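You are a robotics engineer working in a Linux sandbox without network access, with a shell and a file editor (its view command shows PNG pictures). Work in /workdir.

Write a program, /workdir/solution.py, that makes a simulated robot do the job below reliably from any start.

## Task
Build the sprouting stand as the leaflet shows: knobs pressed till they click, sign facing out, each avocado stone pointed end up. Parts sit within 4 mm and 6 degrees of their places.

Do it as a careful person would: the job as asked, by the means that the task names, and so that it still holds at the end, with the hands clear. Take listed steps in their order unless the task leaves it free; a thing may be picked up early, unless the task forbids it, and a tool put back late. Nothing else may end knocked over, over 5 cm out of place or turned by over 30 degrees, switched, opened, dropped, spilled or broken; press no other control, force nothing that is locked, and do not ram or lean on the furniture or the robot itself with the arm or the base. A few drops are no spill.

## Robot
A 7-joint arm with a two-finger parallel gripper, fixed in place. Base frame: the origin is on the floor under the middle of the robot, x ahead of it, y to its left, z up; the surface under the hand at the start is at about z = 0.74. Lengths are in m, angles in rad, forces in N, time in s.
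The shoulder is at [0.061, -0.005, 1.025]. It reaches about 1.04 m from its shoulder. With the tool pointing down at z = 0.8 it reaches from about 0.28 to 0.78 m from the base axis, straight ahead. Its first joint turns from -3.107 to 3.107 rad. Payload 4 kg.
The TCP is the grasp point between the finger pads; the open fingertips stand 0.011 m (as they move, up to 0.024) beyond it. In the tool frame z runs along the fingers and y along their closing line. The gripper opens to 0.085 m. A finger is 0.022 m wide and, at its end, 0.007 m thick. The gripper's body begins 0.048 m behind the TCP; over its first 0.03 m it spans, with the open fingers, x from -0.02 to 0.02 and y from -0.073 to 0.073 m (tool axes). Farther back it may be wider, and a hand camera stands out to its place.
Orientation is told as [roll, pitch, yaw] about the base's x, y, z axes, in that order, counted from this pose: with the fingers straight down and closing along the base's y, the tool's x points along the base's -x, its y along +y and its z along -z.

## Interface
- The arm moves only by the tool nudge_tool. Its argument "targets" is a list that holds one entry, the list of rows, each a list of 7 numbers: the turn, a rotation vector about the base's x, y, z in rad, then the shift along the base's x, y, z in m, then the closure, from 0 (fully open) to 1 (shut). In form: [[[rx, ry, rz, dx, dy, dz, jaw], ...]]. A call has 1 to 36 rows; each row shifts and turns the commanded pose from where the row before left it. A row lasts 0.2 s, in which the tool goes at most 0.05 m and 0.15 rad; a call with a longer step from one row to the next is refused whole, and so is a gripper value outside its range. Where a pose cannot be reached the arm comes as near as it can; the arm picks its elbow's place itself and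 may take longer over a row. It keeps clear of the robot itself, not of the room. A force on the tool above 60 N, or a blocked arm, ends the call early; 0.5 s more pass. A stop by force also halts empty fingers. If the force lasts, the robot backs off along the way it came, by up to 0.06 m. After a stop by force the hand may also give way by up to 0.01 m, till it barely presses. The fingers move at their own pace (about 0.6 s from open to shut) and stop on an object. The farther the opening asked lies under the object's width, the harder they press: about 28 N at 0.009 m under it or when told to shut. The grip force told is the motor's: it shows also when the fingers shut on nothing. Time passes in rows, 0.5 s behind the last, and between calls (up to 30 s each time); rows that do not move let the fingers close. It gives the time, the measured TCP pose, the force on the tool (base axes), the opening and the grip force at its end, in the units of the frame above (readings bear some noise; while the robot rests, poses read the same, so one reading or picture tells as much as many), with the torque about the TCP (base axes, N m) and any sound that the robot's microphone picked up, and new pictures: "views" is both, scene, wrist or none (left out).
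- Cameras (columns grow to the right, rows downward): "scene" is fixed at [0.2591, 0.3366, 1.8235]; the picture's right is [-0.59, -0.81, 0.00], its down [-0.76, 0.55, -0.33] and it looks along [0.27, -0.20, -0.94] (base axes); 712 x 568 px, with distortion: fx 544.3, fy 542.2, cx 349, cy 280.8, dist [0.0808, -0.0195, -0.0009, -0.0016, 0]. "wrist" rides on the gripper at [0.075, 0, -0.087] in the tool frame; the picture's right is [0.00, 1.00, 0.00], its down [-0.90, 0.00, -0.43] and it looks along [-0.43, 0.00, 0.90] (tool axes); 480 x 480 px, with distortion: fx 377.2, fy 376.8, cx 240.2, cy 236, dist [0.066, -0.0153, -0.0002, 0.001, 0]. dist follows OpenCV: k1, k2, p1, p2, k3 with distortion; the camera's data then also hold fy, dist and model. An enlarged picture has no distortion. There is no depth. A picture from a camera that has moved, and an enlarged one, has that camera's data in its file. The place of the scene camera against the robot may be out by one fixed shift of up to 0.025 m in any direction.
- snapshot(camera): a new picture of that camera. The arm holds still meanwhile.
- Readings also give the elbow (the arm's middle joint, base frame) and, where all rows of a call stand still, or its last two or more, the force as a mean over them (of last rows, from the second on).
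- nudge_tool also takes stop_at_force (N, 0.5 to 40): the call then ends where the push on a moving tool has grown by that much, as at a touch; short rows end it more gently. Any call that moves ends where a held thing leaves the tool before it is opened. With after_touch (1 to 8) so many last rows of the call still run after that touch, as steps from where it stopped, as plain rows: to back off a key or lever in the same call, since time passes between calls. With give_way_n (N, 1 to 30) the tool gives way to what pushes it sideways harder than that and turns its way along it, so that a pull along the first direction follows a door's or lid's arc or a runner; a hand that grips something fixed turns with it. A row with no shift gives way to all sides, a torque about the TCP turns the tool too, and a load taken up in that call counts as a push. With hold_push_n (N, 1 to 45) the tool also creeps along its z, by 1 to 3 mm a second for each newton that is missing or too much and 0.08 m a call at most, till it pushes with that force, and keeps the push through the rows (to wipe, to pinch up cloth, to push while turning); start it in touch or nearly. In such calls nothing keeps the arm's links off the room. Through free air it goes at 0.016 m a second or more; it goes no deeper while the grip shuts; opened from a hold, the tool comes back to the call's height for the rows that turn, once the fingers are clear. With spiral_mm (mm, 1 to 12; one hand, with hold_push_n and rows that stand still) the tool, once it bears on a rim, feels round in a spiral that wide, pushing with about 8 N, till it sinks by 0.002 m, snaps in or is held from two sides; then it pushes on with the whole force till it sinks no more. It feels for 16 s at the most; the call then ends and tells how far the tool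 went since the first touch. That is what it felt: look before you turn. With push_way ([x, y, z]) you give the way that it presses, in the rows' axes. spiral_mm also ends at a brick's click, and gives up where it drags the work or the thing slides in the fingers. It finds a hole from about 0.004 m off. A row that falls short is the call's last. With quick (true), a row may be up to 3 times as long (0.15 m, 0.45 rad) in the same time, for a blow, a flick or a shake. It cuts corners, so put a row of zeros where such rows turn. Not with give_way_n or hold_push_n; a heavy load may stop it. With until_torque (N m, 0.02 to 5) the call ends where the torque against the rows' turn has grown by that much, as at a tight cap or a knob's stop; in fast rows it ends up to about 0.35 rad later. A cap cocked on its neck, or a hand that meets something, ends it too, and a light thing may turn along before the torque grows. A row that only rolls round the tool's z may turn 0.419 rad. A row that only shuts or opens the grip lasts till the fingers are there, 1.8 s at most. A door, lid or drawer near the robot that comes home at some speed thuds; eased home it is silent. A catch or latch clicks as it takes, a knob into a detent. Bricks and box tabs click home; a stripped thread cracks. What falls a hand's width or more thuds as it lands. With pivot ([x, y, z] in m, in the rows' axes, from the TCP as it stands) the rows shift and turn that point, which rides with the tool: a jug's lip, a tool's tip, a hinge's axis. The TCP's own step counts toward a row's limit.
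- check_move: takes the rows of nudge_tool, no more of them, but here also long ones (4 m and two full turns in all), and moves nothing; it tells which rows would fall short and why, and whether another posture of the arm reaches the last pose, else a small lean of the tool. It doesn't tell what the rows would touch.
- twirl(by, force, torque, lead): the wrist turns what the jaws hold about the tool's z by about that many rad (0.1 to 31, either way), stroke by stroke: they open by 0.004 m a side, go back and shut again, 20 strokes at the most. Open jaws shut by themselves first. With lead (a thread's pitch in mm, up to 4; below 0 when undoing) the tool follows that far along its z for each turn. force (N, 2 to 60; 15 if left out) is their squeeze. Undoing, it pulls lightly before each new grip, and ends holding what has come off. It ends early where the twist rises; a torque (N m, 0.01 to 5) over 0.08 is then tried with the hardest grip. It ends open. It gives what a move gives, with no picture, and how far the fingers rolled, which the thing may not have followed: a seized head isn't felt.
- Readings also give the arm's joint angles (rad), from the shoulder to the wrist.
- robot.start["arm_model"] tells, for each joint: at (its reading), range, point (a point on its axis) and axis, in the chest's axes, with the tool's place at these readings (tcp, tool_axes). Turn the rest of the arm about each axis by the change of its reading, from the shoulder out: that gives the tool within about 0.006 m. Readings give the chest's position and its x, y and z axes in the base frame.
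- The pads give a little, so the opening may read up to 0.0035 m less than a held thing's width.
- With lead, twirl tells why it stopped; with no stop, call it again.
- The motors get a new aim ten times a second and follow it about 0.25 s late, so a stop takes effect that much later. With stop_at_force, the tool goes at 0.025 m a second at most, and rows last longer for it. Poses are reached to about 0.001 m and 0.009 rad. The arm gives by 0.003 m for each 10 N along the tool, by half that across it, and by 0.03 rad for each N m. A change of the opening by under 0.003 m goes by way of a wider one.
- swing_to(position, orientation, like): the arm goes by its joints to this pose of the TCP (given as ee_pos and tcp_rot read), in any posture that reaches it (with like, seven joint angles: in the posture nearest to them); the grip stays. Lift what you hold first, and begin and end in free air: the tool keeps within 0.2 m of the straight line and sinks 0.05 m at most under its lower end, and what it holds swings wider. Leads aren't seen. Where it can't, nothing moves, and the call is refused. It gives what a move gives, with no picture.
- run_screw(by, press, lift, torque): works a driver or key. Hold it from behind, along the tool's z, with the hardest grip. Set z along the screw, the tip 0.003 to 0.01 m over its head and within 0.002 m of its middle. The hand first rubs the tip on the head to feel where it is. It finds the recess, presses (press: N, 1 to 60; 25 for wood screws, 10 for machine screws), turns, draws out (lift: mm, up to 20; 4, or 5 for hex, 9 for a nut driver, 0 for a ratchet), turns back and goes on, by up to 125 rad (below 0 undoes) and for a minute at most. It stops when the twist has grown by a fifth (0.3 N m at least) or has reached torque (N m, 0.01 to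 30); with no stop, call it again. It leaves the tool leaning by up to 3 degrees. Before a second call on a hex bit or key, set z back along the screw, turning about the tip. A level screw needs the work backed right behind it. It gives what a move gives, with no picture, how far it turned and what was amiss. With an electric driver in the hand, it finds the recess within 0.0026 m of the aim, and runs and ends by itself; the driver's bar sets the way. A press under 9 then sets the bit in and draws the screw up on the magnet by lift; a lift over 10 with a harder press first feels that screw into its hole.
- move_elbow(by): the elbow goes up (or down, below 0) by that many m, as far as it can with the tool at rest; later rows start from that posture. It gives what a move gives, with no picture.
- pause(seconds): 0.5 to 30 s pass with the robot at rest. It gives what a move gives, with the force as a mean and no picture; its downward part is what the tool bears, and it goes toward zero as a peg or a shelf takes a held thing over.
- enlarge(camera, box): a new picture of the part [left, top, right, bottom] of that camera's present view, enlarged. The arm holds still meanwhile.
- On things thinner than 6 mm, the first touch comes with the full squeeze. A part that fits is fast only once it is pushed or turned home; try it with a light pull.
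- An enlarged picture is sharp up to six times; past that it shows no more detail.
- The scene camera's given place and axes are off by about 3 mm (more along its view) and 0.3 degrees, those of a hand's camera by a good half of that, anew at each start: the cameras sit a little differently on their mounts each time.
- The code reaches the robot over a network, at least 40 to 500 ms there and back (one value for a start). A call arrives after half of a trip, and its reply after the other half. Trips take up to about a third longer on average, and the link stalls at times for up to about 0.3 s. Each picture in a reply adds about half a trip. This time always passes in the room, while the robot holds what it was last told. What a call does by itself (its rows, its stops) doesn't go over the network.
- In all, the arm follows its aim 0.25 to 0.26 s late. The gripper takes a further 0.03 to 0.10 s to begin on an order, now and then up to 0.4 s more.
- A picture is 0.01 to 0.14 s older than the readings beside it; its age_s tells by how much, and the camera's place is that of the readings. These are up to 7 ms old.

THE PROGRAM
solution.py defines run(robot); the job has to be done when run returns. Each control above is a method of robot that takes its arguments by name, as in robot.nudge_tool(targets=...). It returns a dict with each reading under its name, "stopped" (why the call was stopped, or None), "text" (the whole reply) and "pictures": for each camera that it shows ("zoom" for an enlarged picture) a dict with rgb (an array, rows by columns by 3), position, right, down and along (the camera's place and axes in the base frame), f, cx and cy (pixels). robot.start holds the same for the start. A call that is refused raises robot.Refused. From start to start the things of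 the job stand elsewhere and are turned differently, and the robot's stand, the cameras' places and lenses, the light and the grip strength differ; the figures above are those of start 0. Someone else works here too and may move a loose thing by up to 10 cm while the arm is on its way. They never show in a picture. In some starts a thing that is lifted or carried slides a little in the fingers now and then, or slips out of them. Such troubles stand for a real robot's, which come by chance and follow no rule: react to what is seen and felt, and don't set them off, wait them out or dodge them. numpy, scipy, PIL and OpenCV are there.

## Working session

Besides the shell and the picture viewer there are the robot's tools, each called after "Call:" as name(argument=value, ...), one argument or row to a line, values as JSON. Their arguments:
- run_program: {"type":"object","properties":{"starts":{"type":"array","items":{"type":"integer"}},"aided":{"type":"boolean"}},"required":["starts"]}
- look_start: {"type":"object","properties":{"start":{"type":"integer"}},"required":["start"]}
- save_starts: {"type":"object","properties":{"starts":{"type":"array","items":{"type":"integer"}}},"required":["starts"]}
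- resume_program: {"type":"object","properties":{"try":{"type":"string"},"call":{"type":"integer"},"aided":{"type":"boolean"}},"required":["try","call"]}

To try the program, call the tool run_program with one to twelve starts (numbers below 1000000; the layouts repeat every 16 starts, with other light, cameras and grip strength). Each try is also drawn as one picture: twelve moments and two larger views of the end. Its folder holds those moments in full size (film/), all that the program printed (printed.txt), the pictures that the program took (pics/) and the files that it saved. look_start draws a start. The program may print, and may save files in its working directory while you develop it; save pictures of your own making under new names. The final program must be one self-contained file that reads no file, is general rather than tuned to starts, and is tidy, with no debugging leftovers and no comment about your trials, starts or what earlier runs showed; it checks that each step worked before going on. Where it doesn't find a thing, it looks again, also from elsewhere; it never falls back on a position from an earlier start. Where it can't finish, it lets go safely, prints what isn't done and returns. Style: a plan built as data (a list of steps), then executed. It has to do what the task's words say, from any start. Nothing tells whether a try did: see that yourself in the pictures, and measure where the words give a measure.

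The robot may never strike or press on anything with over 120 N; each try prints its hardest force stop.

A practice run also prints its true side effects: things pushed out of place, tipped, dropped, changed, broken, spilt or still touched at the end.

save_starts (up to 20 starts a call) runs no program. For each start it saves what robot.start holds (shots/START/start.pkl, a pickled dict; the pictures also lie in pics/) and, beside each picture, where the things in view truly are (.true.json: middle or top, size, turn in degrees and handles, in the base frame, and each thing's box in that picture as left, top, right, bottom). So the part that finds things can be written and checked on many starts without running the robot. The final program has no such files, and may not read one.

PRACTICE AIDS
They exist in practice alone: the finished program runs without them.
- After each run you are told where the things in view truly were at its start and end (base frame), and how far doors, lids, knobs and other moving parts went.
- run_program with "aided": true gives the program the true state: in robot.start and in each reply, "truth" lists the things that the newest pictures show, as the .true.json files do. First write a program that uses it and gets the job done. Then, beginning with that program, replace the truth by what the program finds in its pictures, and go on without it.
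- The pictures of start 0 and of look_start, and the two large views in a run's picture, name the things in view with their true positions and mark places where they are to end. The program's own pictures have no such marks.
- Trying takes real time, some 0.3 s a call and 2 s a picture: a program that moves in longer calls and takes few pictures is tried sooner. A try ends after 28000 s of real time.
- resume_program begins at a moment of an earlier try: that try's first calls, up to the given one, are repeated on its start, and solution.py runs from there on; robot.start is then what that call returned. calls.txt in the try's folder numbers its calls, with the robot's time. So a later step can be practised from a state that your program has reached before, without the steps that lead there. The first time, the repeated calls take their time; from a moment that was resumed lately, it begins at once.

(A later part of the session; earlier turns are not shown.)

```bash
cd /workdir && cat src/d_view.py src/e_fit.py src/f_find.py
```

```text
# ---------------------------------------------------------------- pictures

NOMINAL_MOUNT = pose([0.075, 0, -0.0874], about_y(-np.arcsin(0.4313)) @ about_z(np.pi / 2))
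FAINT = 0.006  # the contrast of an edge that only just shows
FINE = 256  # steps per grey level in which pictures are kept
TAN = ((0.07, 0.13, -1.2), (0.28, 0.50, 0.6))
COLOURS = {  # boxes of least and greatest log(red / green), log(green / blue) and log brightness, against the table's
    "table": [((-0.03, -0.03, -0.6), (0.03, 0.035, 0.3))],
    "base": [((0.18, 0.15, -1.2), (0.38, 0.48, 0.35))],
    "board": [TAN, ((0.10, 0.25, -2.2), (0.36, 0.70, -0.4))],
    "rack": [TAN],
    "sign": [((-0.15, -0.15, -5.0), (0.25, 0.45, -0.85)), ((-0.04, -0.04, -1.0), (0.04, 0.05, -0.42))],
    "deck": [((-0.40, 0.15, -1.2), (-0.08, 0.70, 0.6))],
    "knob": [((0.38, -0.10, -2.0), (1.60, 0.26, 0.3))],
    "beaker": [((-0.04, -0.04, -0.5), (0.04, 0.045, 0.25))],
    "collar": [((0.02, 0.03, -0.35), (0.10, 0.18, 0.8)), ((-0.08, -0.16, 0.14), (0.10, 0.18, 0.8))],
    "stone": [((0.31, 0.26, -1.5), (0.60, 0.60, 0.0))],
}
BITS = {kind: np.uint16(1 << index) for index, kind in enumerate(COLOURS)}


class Camera:
    """The wrist camera: its place on the tool, and the colour of the table as a reference."""

    def __init__(self):
        self.mount = NOMINAL_MOUNT
        self.grey = None

    def balance(self, views):
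        """Takes the commonest hue of these pictures for that of the table."""
        hues = np.vstack([view.logs()[view.free][::7, :2].copy() for view in views])
        self.grey = np.median(hues, axis=0)
        for spread in (0.1, 0.05, 0.03, 0.02):
            self.grey = np.median(hues[np.abs(hues - self.grey).max(axis=1) < spread], axis=0)


class View:
    """One wrist picture, free of distortion, with the tool's pose and the pixels that the hand leaves free."""

    def __init__(self, camera, picture, tool, opening):
        self.camera, self.tool = camera, tool.copy()
        self.focal = np.array([picture["f"], picture.get("fy", picture["f"])])
        self.centre = np.array([picture["cx"], picture["cy"]])
        rows, columns = picture["rgb"].shape[:2]
        lens = np.array([[self.focal[0], 0, self.centre[0]], [0, self.focal[1], self.centre[1]], [0, 0, 1]])
        x, y = cv2.initUndistortRectifyMap(lens, np.array(picture.get("dist", np.zeros(5))), None, lens,
                                           (columns, rows), cv2.CV_32FC1)
        self.levels = cv2.remap(np.uint16(picture["rgb"]) * FINE, x, y, cv2.INTER_CUBIC, borderMode=cv2.BORDER_REPLICATE)
        covered = ((x < 1) | (y < 1) | (x > columns - 2) | (y > rows - 2)).astype(np.uint8)
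        covered[[0, -1]] = covered[:, [0, -1]] = 1
        for block in finger_blocks(opening):
            local = apply(inverse(camera.mount), block.corners())
            pixels = local[:, :2] / np.maximum(local[:, 2:], 0.01) * self.focal + self.centre
            cv2.fillConvexPoly(covered, cv2.convexHull(np.round(pixels).astype(np.int32)), 1)
        self.free = ndimage.distance_transform_edt(covered == 0) > 0.01 * self.focal[0]

    @property
    def rgb(self):
        return self.levels / np.float32(FINE)

    @property
    def eye(self):
        return self.tool @ self.camera.mount

    def project(self, points):
        eye = self.eye
        local = (eye[:3, :3].T @ (np.reshape(points, (-1, 3)) - eye[:3, 3]).T)
        pixels = local[:2] / np.maximum(local[2], 1e-3) * self.focal[:, None] + self.centre[:, None]
        return pixels.T.reshape(*np.shape(points)[:-1], 2)

    def cells(self, pixels):
        """Row and column of these pixels; those outside the picture fall on its rim, which is never free."""
        rows, columns = self.free.shape
        return (np.clip(pixels[..., 1] + 0.5, 0, rows - 1).astype(np.intp),
                np.clip(pixels[..., 0] + 0.5, 0, columns - 1).astype(np.intp))

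    def shows(self, points):
        return self.free[self.cells(self.project(points))]

    def pixel_size(self, point):
        return length(point - self.eye[:3, 3]) / self.focal[0]

    def contrast(self, pixels, normals, offsets):
        """The relative change of colour per pixel across edges, at these offsets along their normals."""
        steps = np.r_[offsets[0] - 0.5 * np.arange(4, 0, -1), offsets, offsets[-1] + 0.5 * np.arange(1, 5)]
        profile = 0
        for along in (-1.5, 0, 1.5):
            spots = (pixels + along * normals[:, ::-1] * [1, -1])[:, None] + steps[:, None] * normals[:, None]
            profile = profile + cv2.remap(self.levels, spots.astype(np.float32), None, cv2.INTER_CUBIC,
                                          borderMode=cv2.BORDER_REPLICATE) / np.float32(3 * FINE)
        slope = 2 * ndimage.gaussian_filter1d(profile, 1.3, axis=1, order=1)[:, 4:-4]
        return np.linalg.norm(slope, axis=2) / (np.linalg.norm(profile, axis=2).mean(axis=1, keepdims=True) + 60)

    def logs(self):
        red, green, blue = np.log(cv2.GaussianBlur(self.rgb, (0, 0), 1) + 6).transpose(2, 0, 1)
        return np.stack([red - green, green - blue, green], axis=-1)

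    @cached_property
    def palette(self):
        """For each pixel, the bits of the kinds whose colour it has."""
        colours = self.logs() - np.r_[self.camera.grey, 0].astype(np.float32)
        table = self.free & (np.abs(colours[..., :2]).max(axis=2) < 0.03)
        colours[..., 2] -= np.median(colours[..., 2][table if table.mean() > 0.03 else self.free])
        return sum(np.any([cv2.inRange(colours, *box) for box in boxes], axis=0) * self.free * BITS[kind]
                   for kind, boxes in COLOURS.items())

    def coloured(self, kind, cells=...):
        """Which of these cells, or of all pixels, have this kind's colour."""
        return self.palette[cells] & BITS[kind] > 0

    def shed(self):
        """Frees the memory of all that can be worked out again."""
        for name in ("palette", "edge_maps"):
            vars(self).pop(name, None)
        return self

    def changed_since(self, earlier, table):
        """The pixels that are not as in an earlier picture from about the same pose."""
        corners = np.mgrid[-0.1:0.2:0.2, -0.1:0.2:0.2, 0:1].reshape(3, -1).T + [*self.eye[:2, 3], table]
        warp = cv2.getPerspectiveTransform(*(np.float32(view.project(corners)) for view in (earlier, self)))
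        old = cv2.warpPerspective(earlier.logs(), warp, self.free.shape[::-1], borderMode=cv2.BORDER_REPLICATE)
        new, near = self.logs(), np.ones((3, 3))
        new -= np.median((new - old)[self.free], axis=0)
        changed = np.maximum(new - cv2.dilate(old, near), cv2.erode(old, near) - new).max(axis=2) > 0.03
        return ndimage.binary_dilation(ndimage.binary_opening(changed & self.free, near), near, 3) & self.free

    @cached_property
    def edge_maps(self):
        """For eight directions of the normal, how clearly an edge lies within two pixels, above the clutter, in %."""
        smooth = cv2.GaussianBlur(self.rgb, (0, 0), 0.8)
        across, down = (cv2.Sobel(smooth, -1, *order) / 8 for order in ((1, 0), (0, 1)))
        level = np.linalg.norm(cv2.GaussianBlur(self.rgb, (0, 0), 2), axis=2) + 60
        maps = []
        for angle in np.arange(8) * np.pi / 8:
            c, s = np.cos(angle), np.sin(angle)
            line = cv2.line(np.zeros((7, 7), np.float32), (round(3 - 3 * s), round(3 + 3 * c)),
                            (round(3 + 3 * s), round(3 - 3 * c)), 1)
            normal, tangent = (np.linalg.norm(cv2.filter2D(np.float32(a) * across + np.float32(b) * down, -1,
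                                                           line / line.sum()), axis=2) for a, b in ((c, s), (-s, c)))
            contrast = np.maximum(normal - 1.5 * tangent, 0) / level
            near = cv2.dilate(contrast ** 2 / (contrast ** 2 + FAINT ** 2), np.ones((3, 3)))
            near = cv2.GaussianBlur(near, (0, 0), 1)
            maps.append(np.int8(np.round(100 * (near - 0.8 * cv2.blur(near, (25, 25))) * self.free)))
        return np.stack(maps)


# ---------------------------------------------------------------- fitting shapes to pictures

@dataclass(eq=False)
class Part:
    kind: str
    place: np.ndarray
    step: "Step" = None

    @property
    def shape(self):
        return SHAPES[self.kind]

    @property
    def middle(self):
        return apply(self.place, self.shape.middle)

    @property
    def hull(self):
        return apply(self.place, self.shape.hull)

    @property
    def top(self):
        return self.hull[:, 2].max()

    @property
    def axis(self):
        return self.place[:3, 2]

    def distance(self, points):
        return self.shape.distance(apply(inverse(self.place), points))

    def moved(self, change):
        """This part shifted by change[:3] and turned about its middle by change[3:]."""
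        rotation = turn(change[3:]) @ self.place[:3, :3]
        return Part(self.kind, pose(self.middle + change[:3] - rotation @ self.shape.middle, rotation))


def freedom(shifts, turns, axes=np.eye(3)):
    """The motions that a fit may make, one standard deviation each: mm along and degrees about these axes."""
    return block_diag(axes * np.multiply(shifts, MM), axes * np.multiply(turns, DEG))


ON_TABLE = freedom((6, 6, 0), (0, 0, 5))
UPRIGHT = freedom((6, 6, 3), (0, 0, 5))
LOOSE = freedom((6, 6, 6), (8, 8, 8))


def in_sight(points, eye, others):
    """Which of the points none of the parts hides from the eye."""
    seen = np.ones(len(points), bool)
    for other in others:
        if seen.any():
            into = inverse(other.place)
            seen[seen] = ~other.shape.hides(apply(into, points[seen]), apply(into, eye[:3, 3]))
    return seen


def unhidden(points, view, others):
    """Which of the points the view shows, past the hand and past the other parts."""
    seen = view.shows(points)
    seen[seen] = in_sight(points[seen], view.eye, others)
    return seen


def outline(part, view, others=(), spacing=4):
    """The part's edges that the view shows: points in the room, and the edges' normals in the picture."""
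    spacing = min(spacing * view.pixel_size(part.middle), max(part.shape.radius / 5, 2 * MM))
    points, tangents = part.shape.edges(apply(inverse(part.place), view.eye[:3, 3]), spacing)
    points, tangents = apply(part.place, points), tangents @ part.place[:3, :3].T
    way = (view.project(points + spacing * tangents) - view.project(points))
    seen = np.linalg.norm(way, axis=1) > 0.3 * spacing / view.pixel_size(part.middle)
    seen[seen] = unhidden(points[seen], view, others)
    return points[seen], unit(way[seen])[:, ::-1] * [1, -1]


def outlines(group, view, others):
    """The outline of a group of parts."""
    return map(np.concatenate, zip(*(outline(part, view, [p for p in (*group, *others) if p is not part]) for part in group)))


def edges_across(view, points, normals, reach):
    """All edges within reach along each point's normal: offsets in pixels, contrasts, and strengths (0 to 1)."""
    offsets = np.arange(-np.ceil(2 * reach), np.ceil(2 * reach) + 1) / 2
    contrast = view.contrast(view.project(points), normals, offsets)
    before, here, after = contrast[:, :-2], contrast[:, 1:-1], contrast[:, 2:]
    between = np.clip(0.25 * (before - after) / np.minimum(before - 2 * here + after, -1e-9), -0.25, 0.25)
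    return offsets[1:-1] + between, here, (here > before) * (here >= after) * here ** 2 / (here ** 2 + FAINT ** 2)


def nearest_edges(view, points, normals, reach):
    """For each point, the offset and the strength of the likeliest edge."""
    offsets, contrasts, strengths = edges_across(view, points, normals, reach)
    best = np.arange(len(points)), (strengths * contrasts ** 0.25 * np.exp(-(offsets / reach) ** 2)).argmax(axis=1)
    return offsets[best], strengths[best]


def edge_terms(group, view, others, reach):
    """Misses in pixels, their weights, and how they change with the group's pose and with the camera's."""
    points, normals = outlines(group, view, others)
    if len(points) < 3:
        return np.zeros(0), np.zeros(0), np.zeros((0, 12))
    misses, weights = nearest_edges(view, points, normals, reach)
    eye = view.eye
    local = (points - eye[:3, 3]) @ eye[:3, :3]
    slope = normals * view.focal / local[:, 2:]
    slope = np.c_[slope, -np.sum(slope * local[:, :2], axis=1) / local[:, 2]]
    pull = slope @ eye[:3, :3].T
    return misses, weights, np.c_[pull, np.cross(points - group[0].middle, pull), -slope, -np.cross(local, slope)]


def settle(misses, weights, slopes, so_far, scale):
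    """The robust least-squares step, for unknowns that each have a prior of one standard deviation."""
    step = np.zeros(len(so_far))
    for spread in scale * np.array([4, 2, 1.4, 1, 1]):
        weighted = slopes.T * weights / (1 + ((misses - slopes @ step) / spread) ** 2) ** 2
        step = np.linalg.solve(weighted @ slopes + np.eye(len(step)), weighted @ misses - so_far)
    return step


def carried(riders, before, after):
    """The parts that ride on one that goes from before to after."""
    return [Part(rider.kind, after.place @ inverse(before.place) @ rider.place) for rider in riders]


def fit(part, views, motions, others=(), reaches=(5, 3, 2, 1.5), riders=()):
    """The part moved so that its edges, and those of the parts that ride on it, lie on those of the pictures."""
    so_far, fitted = np.zeros(motions.shape[1]), part
    for reach in reaches if views else ():
        group = [fitted, *carried(riders, part, fitted)]
        misses, weights, slopes = map(np.concatenate, zip(*(edge_terms(group, v, others, reach) for v in views)))
        so_far += settle(misses, weights, slopes[:, :6] @ motions, so_far, 0.25 + 0.3 * reach)
        fitted = part.moved(motions @ so_far)
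    return fitted


def support(part, views, others=(), unseen=0.0, riders=()):
    """The share of the part's edges that the pictures show, less chance hits; unseen if they hardly show its place."""
    total, count = 0.0, 0
    for view in views:
        points, normals = outlines([part, *riders], view, others)
        if len(points):
            offsets, _, strengths = edges_across(view, points, normals, 7)
            pixels = view.project(points)
            shares = 1 / KDTree(pixels).query_ball_point(pixels, 2, return_length=True)  # edges in line count once
            hits = [(strengths * np.exp(-((offsets - shift) / 1.2) ** 2)).max(axis=1) @ shares for shift in (0, -4.5, 4.5)]
            total, count = total + hits[0] - 0.4 * (hits[1] + hits[2]), count + shares.sum()
    return total / (count + 4) if count >= 15 else unseen


def calibrate(camera, base, views):
    """Fits the camera's place on the tool and the base together, allowing for noisy readings; returns the base."""
    views = [view for view in views if len(outline(base, view)[0]) > 100]
    shared = block_diag(freedom((6, 6, 1), (0, 0, 3)), freedom((2, 2, 2), (0.25, 0.25, 0.25)))
    noise = freedom((0.15, 0.15, 0.15), (0.04, 0.04, 0.04))
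    so_far, fitted, mount = np.zeros(12 + 6 * len(views)), base, camera.mount
    for reach in (10, 8, 6, 4, 3, 2, 2, 2):
        misses, weights, slopes = zip(*(edge_terms([fitted], view, (), reach) for view in views))
        own = block_diag(*(slope[:, 6:] @ noise for slope in slopes))
        so_far += settle(np.concatenate(misses) - own @ so_far[12:], np.concatenate(weights),
                         np.c_[np.vstack(slopes) @ shared, own], so_far, 0.25 + 0.3 * reach)
        change = shared @ so_far[:12]
        fitted, camera.mount = base.moved(change[:6]), mount @ pose(change[6:9], turn(change[9:]))
    return fitted


# ---------------------------------------------------------------- finding parts

WORK_AREA = np.array([[0.15, -0.42], [1.02, 0.82]])
FIXTURE_HEIGHT = 14 * MM
LANDINGS = np.array([0, 14, 30, 90, 122]) * MM  # the tops of table, fixtures, base, deck and seated beakers
LYING = {"board": [about_y(np.pi / 2)], "sign": [turn([np.pi / 2, 0, 0])], "knob": [about_y(120 * DEG), about_y(88 * DEG)],
         "beaker": [about_y(np.pi / 2)], "collar": [about_y(62 * DEG), about_y(np.pi / 2)],
         "stone": [about_y(116 * DEG)]}
ASKEW = {"board": [turn([angle * DEG, 0, 0]) for angle in (15, 27)], "sign": [about_y(14 * DEG)]}  # a corner on a slot's rim


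def yawed(shape, rotations):
    """These rotations at all headings, in steps that suit the shape's size."""
    count = int(np.clip(shape.radius / (1.1 * MM), 12, 90))
    return [about_z(yaw) @ rotation for rotation in rotations
            for yaw in np.arange(1 if shape.round and abs(rotation[2, 2]) > 0.999 else count) * 2 * np.pi / count]


def attitudes(kind, tier):
    """Rotations and heights over the table to try: as laid out (tier 0), fallen flat (1), fallen anyhow (2)."""
    shape = SHAPES[kind]
    if tier == 0:
        levels = {"board": [5], "sign": [5], "deck": [2, 13], "stone": [0, 4]}.get(kind, [0])
        rotations = yawed(shape, [np.eye(3)])
        return rotations[:len(rotations) if kind in ("base", "rack") else (len(rotations) + 1) // 2], np.array(levels) * MM
    flat = [np.eye(3)] + LYING.get(kind, []) + [about_y(np.pi)] * shape.round
    if tier == 1:
        return yawed(shape, flat + ASKEW.get(kind, [])), LANDINGS
    if shape.round:
        return yawed(shape, [about_y(angle * DEG) for angle in range(0, 181, 18)]), LANDINGS
    tilts = [turn(np.eye(3)[axis] * angle * DEG) for axis in (0, 1) for angle in (-72, -54, -36, -18, 18, 36, 54, 72)]
    tilts = tilts[1:7] + [about_y(angle * DEG) for angle in (-18, -9, 9, 18)] if kind == "deck" else tilts
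    return yawed(shape, [tilt @ flat[-1] for tilt in tilts]), LANDINGS[:3]


def sighted_share(test, points, views):
    """For sets of points (last axis but one), the share of their sightings that pass test(view, cells)."""
    hits = sightings = 0
    for view in views:
        cells = view.cells(view.project(points))
        hits, sightings = hits + test(view, cells).sum(axis=-1), sightings + view.free[cells].sum(axis=-1)
    return hits / np.maximum(sightings, 0.6 * points.shape[-2])


def colour_share(kind, points, views):
    return sighted_share(lambda view, cells: view.coloured(kind, cells), points, views)


def edge_share(part, shifts, views):
    """How well the edges of the part, shifted by each of these, meet edges in the pictures."""
    total, weight = np.zeros(len(shifts)), np.zeros(len(shifts))
    for view in views:
        spacing = max(part.shape.radius / 6, 3 * MM)
        points, tangents = part.shape.edges(apply(inverse(part.place), view.eye[:3, 3]), spacing)
        points, tangents = apply(part.place, points), tangents @ part.place[:3, :3].T
        way = view.project(points + MM * tangents) - view.project(points)
        sizes = np.minimum(np.linalg.norm(way, axis=1) * view.pixel_size(part.middle) / MM, 1)
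        bins = np.round(np.arctan2(way[:, 0], -way[:, 1]) * 8 / np.pi).astype(int) % 8
        rows, columns = view.cells(view.project(points + shifts[:, None]))
        total += view.edge_maps[bins, rows, columns] @ sizes / (sizes.sum() + 1e-6)
        weight += view.free[rows, columns] @ sizes / (sizes.sum() + 1e-6)
    return total / (weight + 0.5) / 100


def table_area(views, table):
    """The work area, cut down to the table between its front edge and the wall."""
    grid = np.mgrid[0.1:WORK_AREA[1, 0] + 0.05:0.005, -0.3:0.6:0.01, table:table + 1].reshape(3, -1, 90).transpose(1, 2, 0)
    on_table = grid[colour_share("table", grid, views) > 0.2, 0, 0]
    return np.array([[on_table.min() + 0.01, WORK_AREA[0, 1]], [on_table.max() - 0.025, WORK_AREA[1, 1]]])


def best_shifts(part, shifts, views):
    """The part at those of the shifts that suit the pictures best, as (score, part)."""
    found = []
    for count, least in ((5, 0.25), (20, 0.45)):
        scores = colour_share(part.kind, apply(part.place, part.shape.inside[:count]) + shifts[:, None], views)
        shifts, scores = shifts[scores > least], scores[scores > least] * (0.1 if part.shape.clear else 0.5)
    if len(shifts):
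        middle = shifts.mean(axis=0)
        scores = scores + edge_share(Part(part.kind, shifted(part.place, middle)), shifts - middle, views)
        for _ in range(3):
            best = scores.argmax()
            found.append((scores[best], Part(part.kind, shifted(part.place, shifts[best]))))
            scores[np.linalg.norm((shifts - shifts[best]) * [1, 1, 1.6], axis=1) < 0.02] = -1
    return found


def guesses(kind, views, world, tier, where):
    """The best coarse matches over these cells of the world, as (score, part), the best first."""
    shape, found, cells = SHAPES[kind], [], world.grid[where]
    rotations, levels = attitudes(kind, tier)
    step = 4 * MM if shape.radius < 0.08 else 7 * MM
    around = np.mgrid[-1:2, -1:2, 0:1].reshape(3, -1).T * min(shape.size[:2].max() / 2.5, 0.026)
    tile = np.mgrid[-0.07:0.0699:step, -0.07:0.0699:step, 0:1].reshape(3, -1).T
    footing = world.footing(shape.radius)
    for corner in product(*(np.arange(ends.min(), ends.max(), 0.14) for ends in cells.T if len(ends))):
        centre = np.array([*np.add(corner, 0.07), world.table])
        seeing = [view for view in views if view.shows(centre + tile[::37]).mean() > 0.15]
        seeing = sorted(seeing, key=lambda view: -view.shows(centre + tile[::37]).mean())[:4]
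        spots = np.vstack([tile[(where & (footing > level))[world.cells(centre + tile)]] + UP * level for level in levels])
        if seeing:
            spots = spots[np.any([colour_share(kind, centre + spots[:, None] + around + UP * height, seeing) > 0.06
                                  for height in (0.005, shape.middle[2])], axis=0)]
        for rotation in rotations if seeing and len(spots) else ():
            place = pose(centre - rotation @ shape.middle, rotation)
            found += best_shifts(Part(kind, raised(place, world.table - apply(place, shape.hull)[:, 2].min())), spots, seeing)
    return sorted(found, key=lambda guess: -guess[0])


def overlap(part, other, share=0.08):
    """Whether more than this share of the part would be inside the other."""
    if length(part.middle - other.middle) > part.shape.radius + other.shape.radius:
        return False
    if part.kind == other.kind and length(part.middle - other.middle) < 0.8 * part.shape.size.min():
        return True
    if other.shape.clear and abs((part.middle - other.middle) @ other.axis) > 0.4 * other.shape.size[2]:
        return False
    return (other.distance(apply(part.place, part.shape.inside)) < -2.5 * MM).mean() > share


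def colour_match(part, views, others):
    """The share of what the pictures show of the part that has its colour; a half if they show none of it."""
    points = apply(part.place, part.shape.inside)
    hits = [view.coloured(part.kind, view.cells(view.project(points)))[unhidden(points, view, others)] for view in views]
    return np.concatenate([*hits, [0.5] * 10]).mean()


def belief(part, views, others):
    """How well the pictures bear out the part, by edges and colour."""
    return support(part, views, others) * min(1.0, colour_match(part, views, others) / 0.5)


def search(kind, views, world, others, tier, where):
    """Fitted candidates that leave the known parts their room, as (belief, part), the best first."""
    tried, results = [], []
    for score, guess in guesses(kind, views, world, tier, where):
        near = [other for other in tried if length(other.middle - guess.middle) < 0.015]
        if (len(near) >= (2, 8, 12)[tier] or any(overlap(guess, other, 0.35) for other in others)
                or any(length(turn_of(other.place[:3, :3].T @ guess.place[:3, :3])) < 0.3 for other in near)):
            continue
        if len(tried) >= (12, 30, 40)[tier] or score < 0.12:
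            break
        tried.append(guess)
        seeing = [view for view in views if view.shows(apply(guess.place, guess.shape.inside)).mean() > 0.3]
        motions = LOOSE if tier or kind == "deck" else UPRIGHT if kind == "stone" else ON_TABLE
        part = fit(guess, seeing, motions, others, (7, 5, 3, 2, 1.5))
        if world.area[0, 0] + 0.01 < part.middle[0] < world.area[1, 0]:
            results.append((belief(part, seeing, others), part))
    kept = []
    for share, part in sorted(results, key=lambda result: -result[0]):
        if not any(overlap(part, other) for other in [*others, *(other for _, other in kept)]):
            kept.append((share, part))
    return kept
```

```bash
cd /workdir && cat > dev/endmont.py <<'EOF'
import sys,glob,cv2,numpy as np,json
run=sys.argv[1]; tiles=[]
for d in sorted(glob.glob(f'/workdir/runs/{run}_start*')):
    ps=sorted(glob.glob(d+'/pics/*_wrist.png'),key=lambda p:int(p.split('/')[-1].split('_')[0]))[-3:]
    row=[]
    for p in ps:
        im=cv2.imread(p); j=json.load(open(p[:-4]+'.json'))
        dn=np.array(j['down']); 
        im=im[20:340,80:400]
        if dn[2]>0: im=im[::-1,::-1].copy()
        cv2.putText(im,d.split('start')[-1],(3,18),0,.6,(0,255,255),2); row.append(im)
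    tiles.append(np.hstack(row))
while len(tiles)%2: tiles.append(tiles[0]*0)
cv2.imwrite(sys.argv[2],np.vstack([np.hstack(tiles[i:i+2]) for i in range(0,len(tiles),2)]))
EOF
rm -f dev/end033.png; python dev/endmont.py 033 dev/end033.png
```

```text
(no output)
```

View /workdir/dev/end033.png

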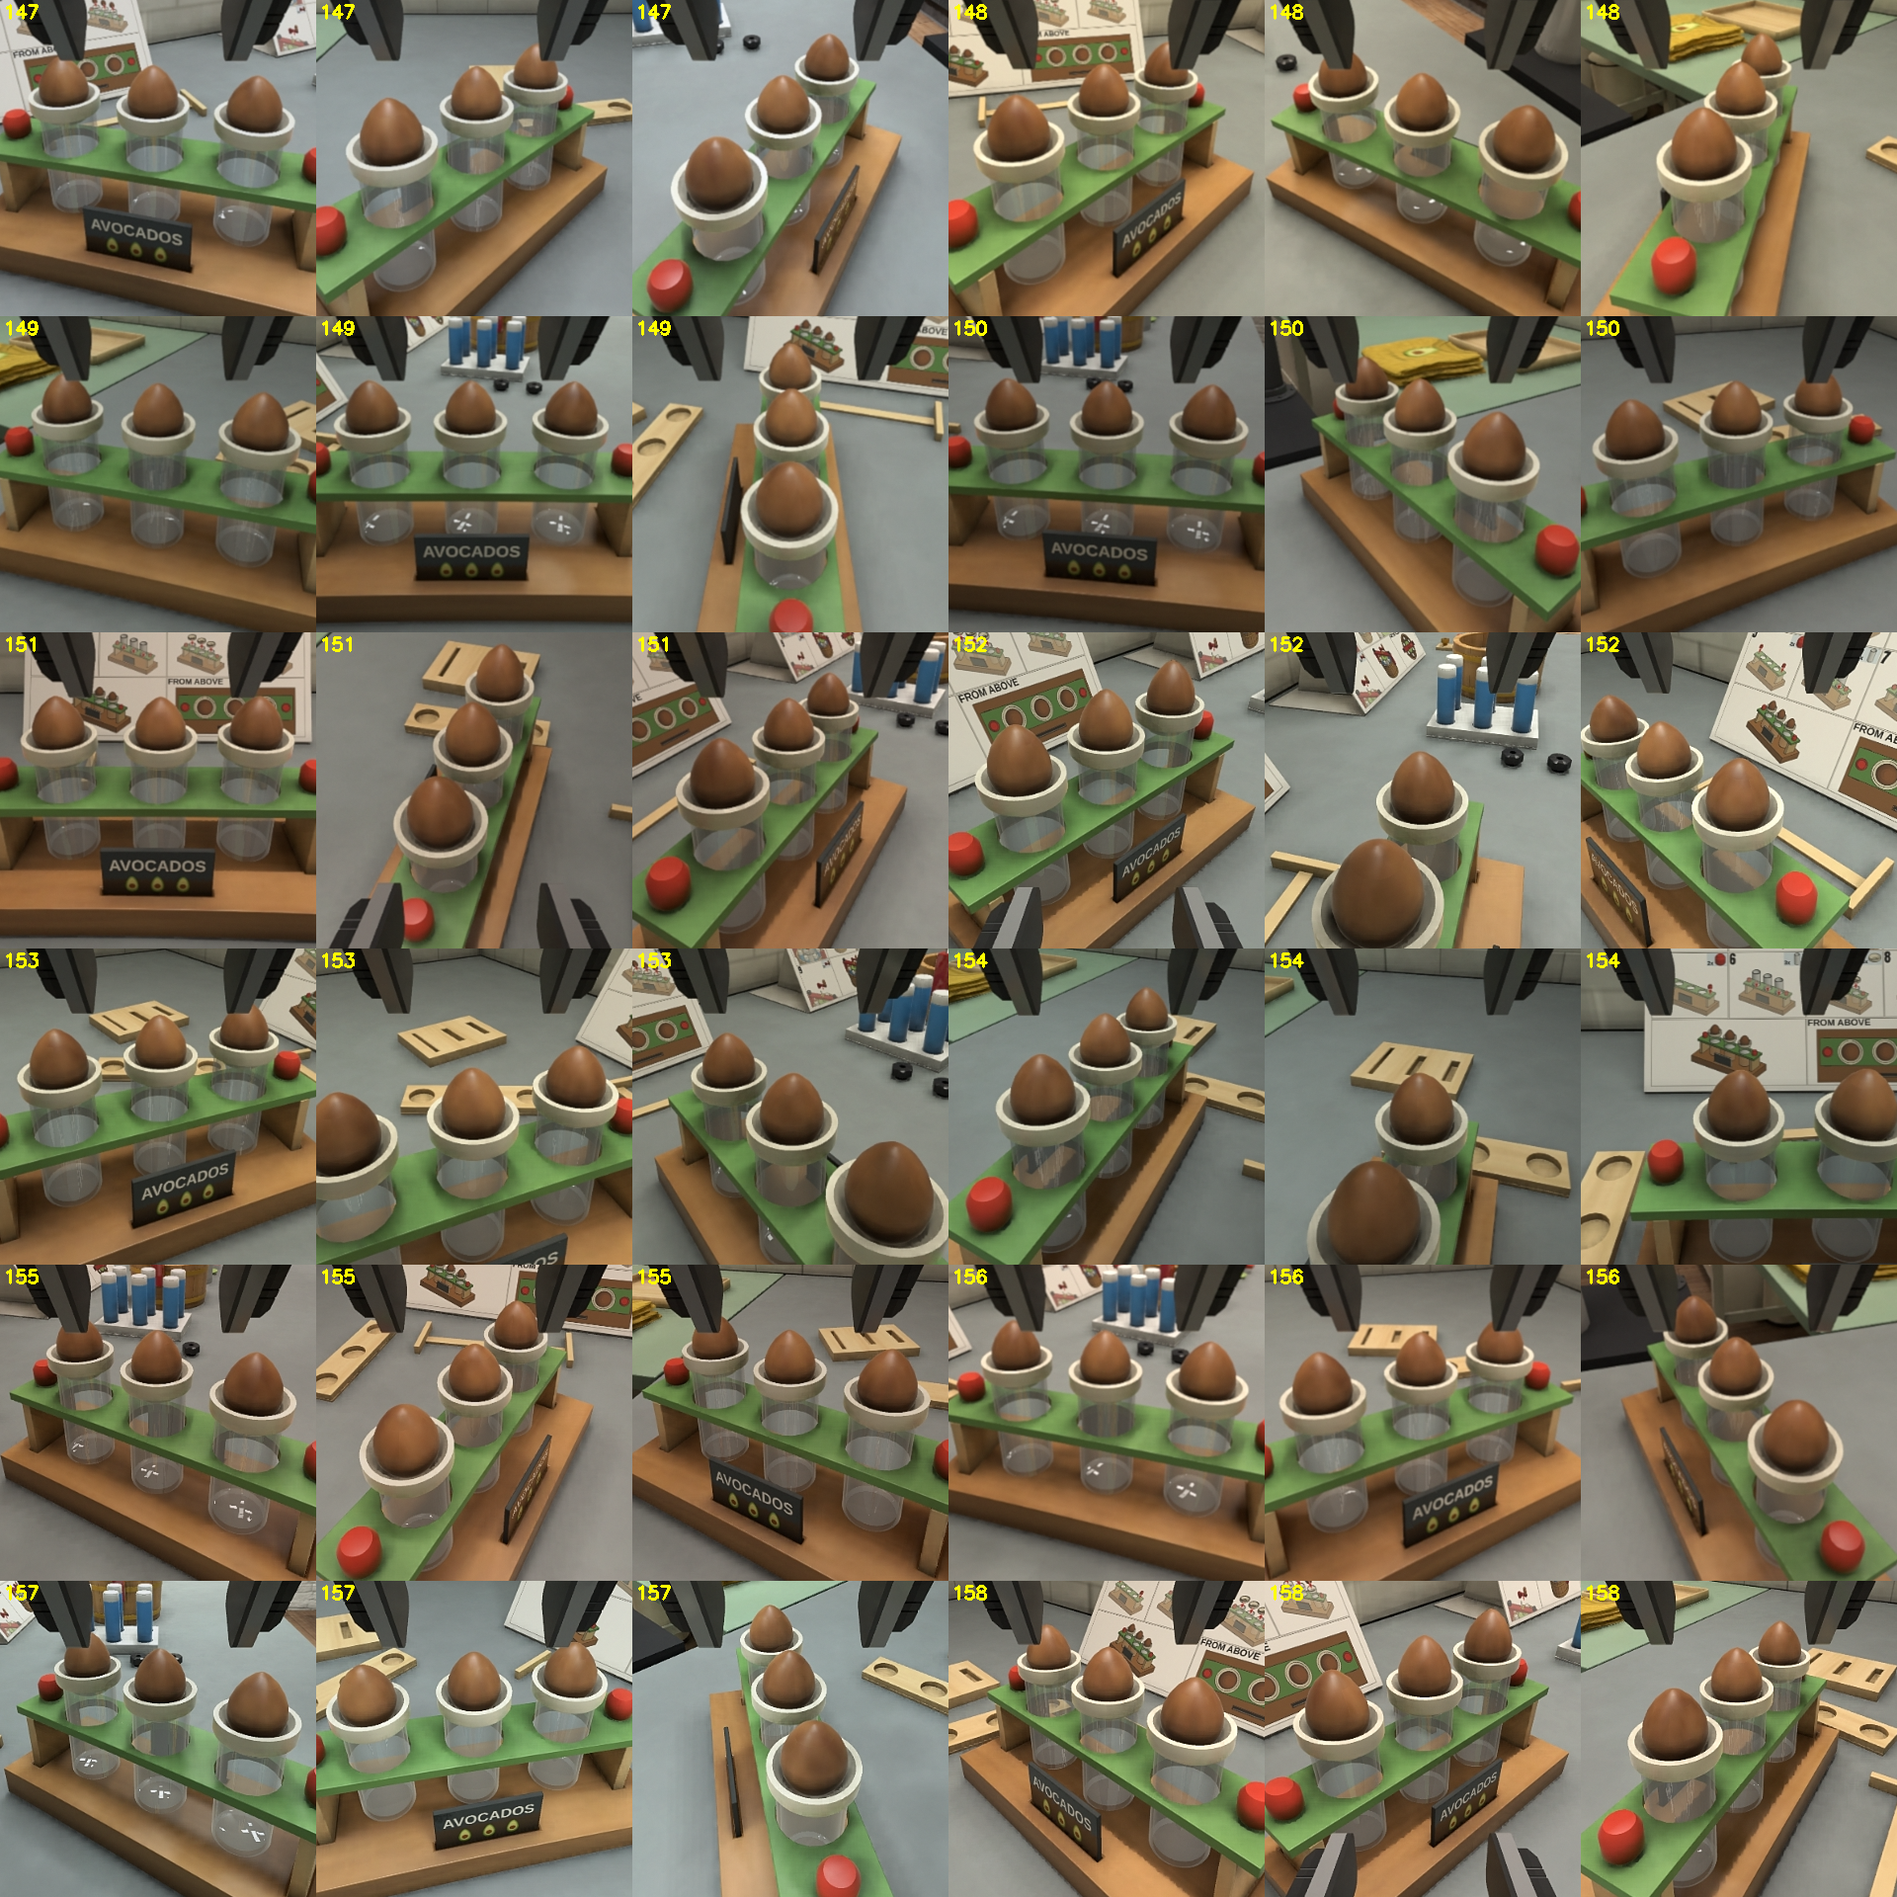

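```bash
cd /workdir && cat dev/lib.py dev/trace.py dev/spy.py dev/drop.py dev/dropbig.py dev/dropall.py dev/dropsmall.py; cat dev/q48.py
```

```text
import glob,pickle,sys,os,time
_src=''.join(open(f).read() for f in sorted(glob.glob('/workdir/src/*.py')))
open('/workdir/dev/_all.py','w').write(_src) if not os.path.exists('/workdir/dev/_all.py') or open('/workdir/dev/_all.py').read()!=_src else None
sys.path.insert(0,'/workdir/dev')
from _all import *
import _all
from mont import mont
np.set_printoptions(precision=2,suppress=True,linewidth=170)
class Run:
    def __init__(s,pat):
        s.d=sorted(glob.glob('/workdir/runs/'+pat))[-1]; L=pickle.load(open(s.d+'/log.pkl','rb'))
        s.log,s.notes,s.out=L['log'],L['notes'],L['out']; s.camera=Camera(); s.cache={}
        s.files=dict(zip([n for n,e in enumerate(s.log) if n and e['pictures']],[f for f in sorted(glob.glob(s.d+'/pics/*.png'),key=lambda f:int(f.split('/')[-1].split('_')[0])) if '/000_' not in f]))
    def state(s,n):
        while 'ee_pos' not in s.log[n]: n-=1
        e=s.log[n]; return pose(e['ee_pos'],Rotation.from_euler('xyz',e['tcp_rot']).as_matrix()@FINGERS_DOWN),e['grip_width']
    def picture(s,n):
        k,p=list(s.log[n]['pictures'].items())[-1]
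        return dict(p,rgb=cv2.imread(s.files[n])[...,::-1].copy())
    def view(s,n):
        if n not in s.cache: s.cache[n]=View(s.camera,s.picture(n),*s.state(n)); s.cache[n].n=n
        return s.cache[n]
    def tagged(s,tag): return [n for t,n in s.notes if t==tag]
    def truth(s,ns,kind):
        res=[]
        for n in np.atleast_1d(ns):
            for t in s.log[n].get('truth') or []:
                if t['name'].endswith(kind) and all(length(np.array(t['centre'])-r['centre'])>.01 for r in res): res.append(t)
        return res
def tpose(t): return pose([*t['centre'][:2],t['centre'][2]-t['size'][2]/2],about_z(t['yaw']*DEG))
def draw(view,items,box=None,scale=3,mask=False,gain=1):
    """items: (kind,pose)"""
    im=np.clip(view.rgb[...,::-1]*gain,0,255).astype(np.uint8).copy()
    if mask: im[~view.free]=im[~view.free]//2+np.array([80,0,80],np.uint8)
    P=[]
    for k,T in items:
        sh=SHAPES[k] if isinstance(k,str) else k
        p,_=sh.edges(apply(inverse(T),view.eye[:3,3]),view.pixel_size(T[:3,3])*4); P.append(view.project(apply(T,p)))
    if box is None:
        u=P[0]; c=(u.min(0)+u.max(0))/2; h=max(np.ptp(u,axis=0).max()/2*1.25,25); box=(c[0]-h,c[1]-h,c[0]+h,c[1]+h); scale=scale*80/h
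    M=np.array([[scale,0,-box[0]*scale],[0,scale,-box[1]*scale]],float)
    o=cv2.warpAffine(im,M,(int(round((box[2]-box[0])*scale)),int(round((box[3]-box[1])*scale))),flags=cv2.INTER_CUBIC)
    for u in P:
        for x,y in u@M[:,:2].T+M[:,2]:
            if abs(x)<1e4 and abs(y)<1e4: cv2.circle(o,(int(x*8),int(y*8)),8,(255,0,255),-1,cv2.LINE_AA,3)
    cv2.putText(o,str(getattr(view,'n','')),(3,14),0,.5,(0,255,255),1)
    return o
RUNS=['010_start%d'%n for n in range(16,28)]
def calibrated(pat):
    r=Run(pat); ns=r.tagged('survey')+r.tagged('cal'); r.camera.balance([r.view(n) for n in r.tagged('survey')])
    r.base=calibrate(r.camera,Part('base',tpose(r.truth(ns,'base')[0])),[r.view(n) for n in ns]); return r
def true_world(r,clutter=True):
    ns=r.tagged('survey'); V=[r.view(n) for n in ns]; w=World(); w.table=r.base.place[2,3]; w.area=table_area(V,w.table)
    w.parts=[r.base]+[Part(k,tpose(t)) for k in SHAPES if k not in('base','rack') for t in r.truth([0]+ns,k)]
    b=min(w.of('board'),key=lambda p:p.middle[0]); T=b.place@pose([-.0017,0,-.005]); w.parts.append(Part('rack',T))
    d=w.of('deck')[0]; d.place=search('deck',V,w,[],0,w.around(d.middle,.02))[0][1].place
    if clutter: w.map_clutter(V+[r.view(n) for n in r.tagged('cal')])
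    return w
def show_map(w,s=2):
    c=cv2.applyColorMap((np.sqrt(w.clutter/.3).clip(0,1)*255).astype(np.uint8),cv2.COLORMAP_JET); c[w.clutter==0]=40; c[w.heights(w.parts)>0]=255
    return cv2.resize(c[::-1,::-1],None,fx=s,fy=s,interpolation=0)
class FakeRobot:
    def __init__(s,start): s.start=start
def restore(r,n,name=None):
    """Builder with the state of the last note at or before call n"""
    note=[x for x in r.notes if x[1]<=n and (name is None or x[0]==name)][-1]; st=note[2]
    b=Builder(FakeRobot(r.log[0])); w=b.world; w.table,w.area=st['table'],st['area']
    w.parts=[Part(k,p.copy(),None if i is None else PLAN[i]) for k,p,i in st['parts']]
    r.camera.mount,r.camera.grey=st['mount'].copy(),st['grey']; b.eyes.camera=r.camera
    b.pilot.load=st['load'] and Part(st['load'][0],st['load'][1].copy())
    b.arm.tool,b.arm.opening=r.state(note[1]); b.arm.aim=b.arm.tool.copy()
    return b
def shots(r,a=0,b=1e9): return [n for n in r.files if a<=n<=b]
def nearest_truth(r,n,part):
    for m in range(n,max(n-3,-1),-1):
        c=[t for t in r.log[m].get('truth') or [] if t['name'].endswith(part.kind)]
        if c: return min(c,key=lambda t:length(part.middle-t['centre']))

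# ---- dev tracing
import time as _t, copy as _copy
NOTES=[]
np.set_printoptions(precision=1,suppress=True,linewidth=170)
def _short(x):
    if isinstance(x,Part): return f"{x.kind}({x.middle[0]*1e3:.1f},{x.middle[1]*1e3:.1f},{x.middle[2]*1e3:.1f} y{heading(x.place)/DEG:.1f} t{angle_between(x.axis,UP)/DEG:.1f})"
    if isinstance(x,Step): return x.name
    if isinstance(x,Move): return f"Move({x.cost:.1f} {_short(x.part)} w{x.grip.width} lean{np.arctan2(x.hold[2,0],-x.hold[2,2])/DEG:.0f}{f'r{x.grip.roll}x{x.grip.x}' if x.grip.roll or x.grip.x else ''})" if x.part else 'None'
    if isinstance(x,View): return f"v{x.n}"
    if isinstance(x,(list,tuple)): return '['+' '.join(_short(y) for y in x[:3])+('..' if len(x)>3 else '')+']'
    if isinstance(x,np.ndarray): return str(x[:3,3]*1e3) if x.shape==(4,4) else '#'
    if isinstance(x,float): return f'{x:.2f}'
    return str(x)[:20]
def _wrap(owner,name,after=False,state=False):
    f=getattr(owner,name) if not isinstance(owner,dict) else owner[name]
    def g(*a,**k):
        args=a if isinstance(owner,dict) else a[1:]
        txt=' '.join(_short(x) for x in args); t0=_t.process_time()
        if state: NOTES.append((name,len(SPY.log)-1,_state(a[0]),txt))
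        if not after: print(name,txt)
        r=f(*a,**k)
        if after: print(' ',name,txt,'->',_short(r),' '.join(_short(x) for x in args[:1] if isinstance(x,Part) and _short(x) not in txt),f'{_t.process_time()-t0:.1f}s')
        return r
    if isinstance(owner,dict): owner[name]=g
    else: setattr(owner,name,g)
def _state(o):
    w=o.world; e=getattr(o,'eyes',o); ld=e.pilot.load
    return dict(parts=[(p.kind,p.place.copy(),PLAN.index(p.step) if p.step else None) for p in w.parts],mount=e.camera.mount.copy(),grey=e.camera.grey,table=w.table,area=w.area,load=ld and (ld.kind,ld.place.copy()))
_snap=Eyes.snap
def _snap2(s):
    v=_snap(s); v.n=len(SPY.log)-1; return v
Eyes.snap=_snap2
for _n in ('work_on','pick_up','insert','set_down','press','look_over_stand','free_hand'): _wrap(Builder,_n,state=True)
for _n in ('inspect','aim_at'): _wrap(Builder,_n,True,True)
for _n in ('survey','examine','review','find_all'): _wrap(Eyes,_n,state=True)
for _n in ('relocate','read_sign'): _wrap(Eyes,_n,True,True)
_ml=Eyes.measure_load
def _ml2(s,v):
    if s.pilot.load is None: return []
    NOTES.append(('measure_load',len(SPY.log)-1,_state(s),''))
    b=Part(s.pilot.load.kind,v.tool@s.pilot.load.place); _depth[0]+=1; r=_ml(s,v); _depth[0]-=1
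    print('  load',_short(r[0]),'shift',v.tool[:3,:3].T@(r[0].middle-b.middle)*1e3,'turn',v.tool[:3,:3].T@turn_of(r[0].place@inverse(b.place))/DEG,'support %.2f'%_b(r[0],[v])); return r
Eyes.measure_load=_ml2
_b=support; _depth=[0]
def support(p,v,o=(),unseen=0.0,riders=()):
    r=_b(p,v,o,unseen,riders)
    if not _depth[0]: print('   support',_short(p),_short(float(r)))
    return r
_s=search
def search(kind,views,table,others,tier,area):
    _depth[0]+=1; t0=_t.process_time()
    try: r=_s(kind,views,table,others,tier,area)
    finally: _depth[0]-=1
    print('   search',kind,tier,' '.join(f'{s:.2f}@{p.middle[0]*1e3:.0f},{p.middle[1]*1e3:.0f},{p.middle[2]*1e3:.0f}t{angle_between(p.axis,UP)/DEG:.0f}' for s,p in r[:5]),f'{_t.process_time()-t0:.1f}s'); return r


# ================================================================ development harness
cv2.setNumThreads(1)
import pickle as _pickle, sys as _sys, io as _io, time as _time, traceback as _tb
class _Spy:
    def __init__(s, robot, hide):
        s.r = robot; s.hide = hide; s.Refused = robot.Refused; s.log = []; s.out = []
        s.start = s.keep('start', {}, robot.start)
    def keep(s, name, kw, r):
        e = {k: v for k, v in r.items() if k not in ('pictures', 'text')}
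        e['call'] = name; e['kw'] = kw; e['cpu'] = _time.process_time()
        e['pictures'] = {k: {a: b for a, b in v.items() if a != 'rgb'} for k, v in (r.get('pictures') or {}).items()}
        e['text'] = '\n'.join(l for l in r['text'].split('\n') if not l.startswith('truth'))
        s.log.append(e); s.truth = r.get('truth')
        return {k: v for k, v in r.items() if not (s.hide and k == 'truth')}
    def __getattr__(s, name):
        def f(**kw):
            if _time.process_time() > globals().get('BUDGET', 1500): raise RuntimeError('dev budget used up')
            try: r = getattr(s.r, name)(**kw)
            except s.Refused as e:
                s.log.append(dict(call=name, kw=kw, refused=str(e), pictures={})); raise
            return s.keep(name, kw, r)
        return f
_inner = run
def run(robot):
    global print, SPY
    spy = SPY = _Spy(robot, globals().get('HIDE', True))
    import builtins
    def print(*a, **k):
        b = _io.StringIO(); builtins.print(*a, file=b, **k); spy.out.append((len(spy.log) - 1, b.getvalue()))
    try: _inner(spy)
    except Exception: print(_tb.format_exc())
    finally:
        _pickle.dump(dict(log=spy.log, out=spy.out, notes=globals().get('NOTES')), open('log.pkl', 'wb'))
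        open('out.txt', 'w').write(''.join(f'[{n}] {t}' for n, t in spy.out))
        import resource; builtins.print((spy.out[-1][1][-200:].strip() if spy.out else ''),resource.getrusage(0).ru_maxrss//1024,'MB')

# ---- dev: let go of parts on the way, to practise finding them again
BUDGET=2600
_rng=[None]; _todo={}; _now=[False]
_ins=Builder.insert
def _ins2(s,step,g):
    if _rng[0] is None:
        _rng[0]=np.random.default_rng(int(abs(s.world.base.middle[0])*1e7)%100000)
        for k in DROP_KINDS: c=[x for x in PLAN if x.kind==k]; _todo[c[_rng[0].integers(len(c))]]=1
    _now[0]=bool(_todo.pop(step,0))
    return _ins(s,step,g)
Builder.insert=_ins2
_gl=Arm.glide
def _gl2(s,*poses,step=0.048):
    if _now[0] and len(poses)>1:
        _now[0]=False; n=max(1,int(len(poses)*_rng[0].random()**globals().get('EARLY',1.5)*0.9))
        poses=list(poses[:n+1])
        if _rng[0].random()<globals().get('TILT',0):
            last=raised(poses[-1],0.025); tilt=[last@pose(rotation=about_y(a*DEG)) for a in (_rng[0].uniform(-50,-25),-25,25)]
            tilt=[t for t in tilt if np.isfinite(s.strain(t))]
            if tilt: s.move(*poses,last,tilt[0],step=step); poses=[tilt[0],tilt[0],tilt[0]]
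        rows=s.rows_through(poses,step); jaw=float(np.clip(1-(s.opening+0.014)/FULL_OPENING,0,1))
        rows=[r[:6]+[jaw if i>=len(rows)-3 else r[6]] for i,r in enumerate(rows)]
        print('DEVDROP',n,len(poses)); s.send(rows[:36]); s.aim=s.tool.copy(); s.jaw=jaw; s.holding=None
        raise Dropped('the part left the fingers')
    return _gl(s,*poses,step=step)
Arm.glide=_gl2
DROP_KINDS=('board','board','sign','deck')
EARLY=2.5
del PLAN[4:]
Builder.look_over_stand=lambda s: True
DROP_KINDS=('board','sign','deck','knob','beaker','collar','stone')
DROP_KINDS=('knob','beaker','collar','stone')
TILT=0.8
from lib import *
r=Run('031_start142'); b=restore(r,429,'inspect'); st=[p for p in b.world.of('stone') if abs(p.middle[1]-.297)<.01][0]
ims=[]
for n in (422,423,428,429):
    v=r.view(n); ims.append(cv2.resize(draw(v,[('stone',st.place)],box=(0,0,*v.rgb.shape[1::-1]),scale=1),(400,400)))
cv2.imwrite('/tmp/c142.png',np.hstack(ims))
for n in (422,428):
    v=r.view(n); print(in_sight(apply(st.place,st.shape.inside),v.eye,b.world.but(st)).mean())
```

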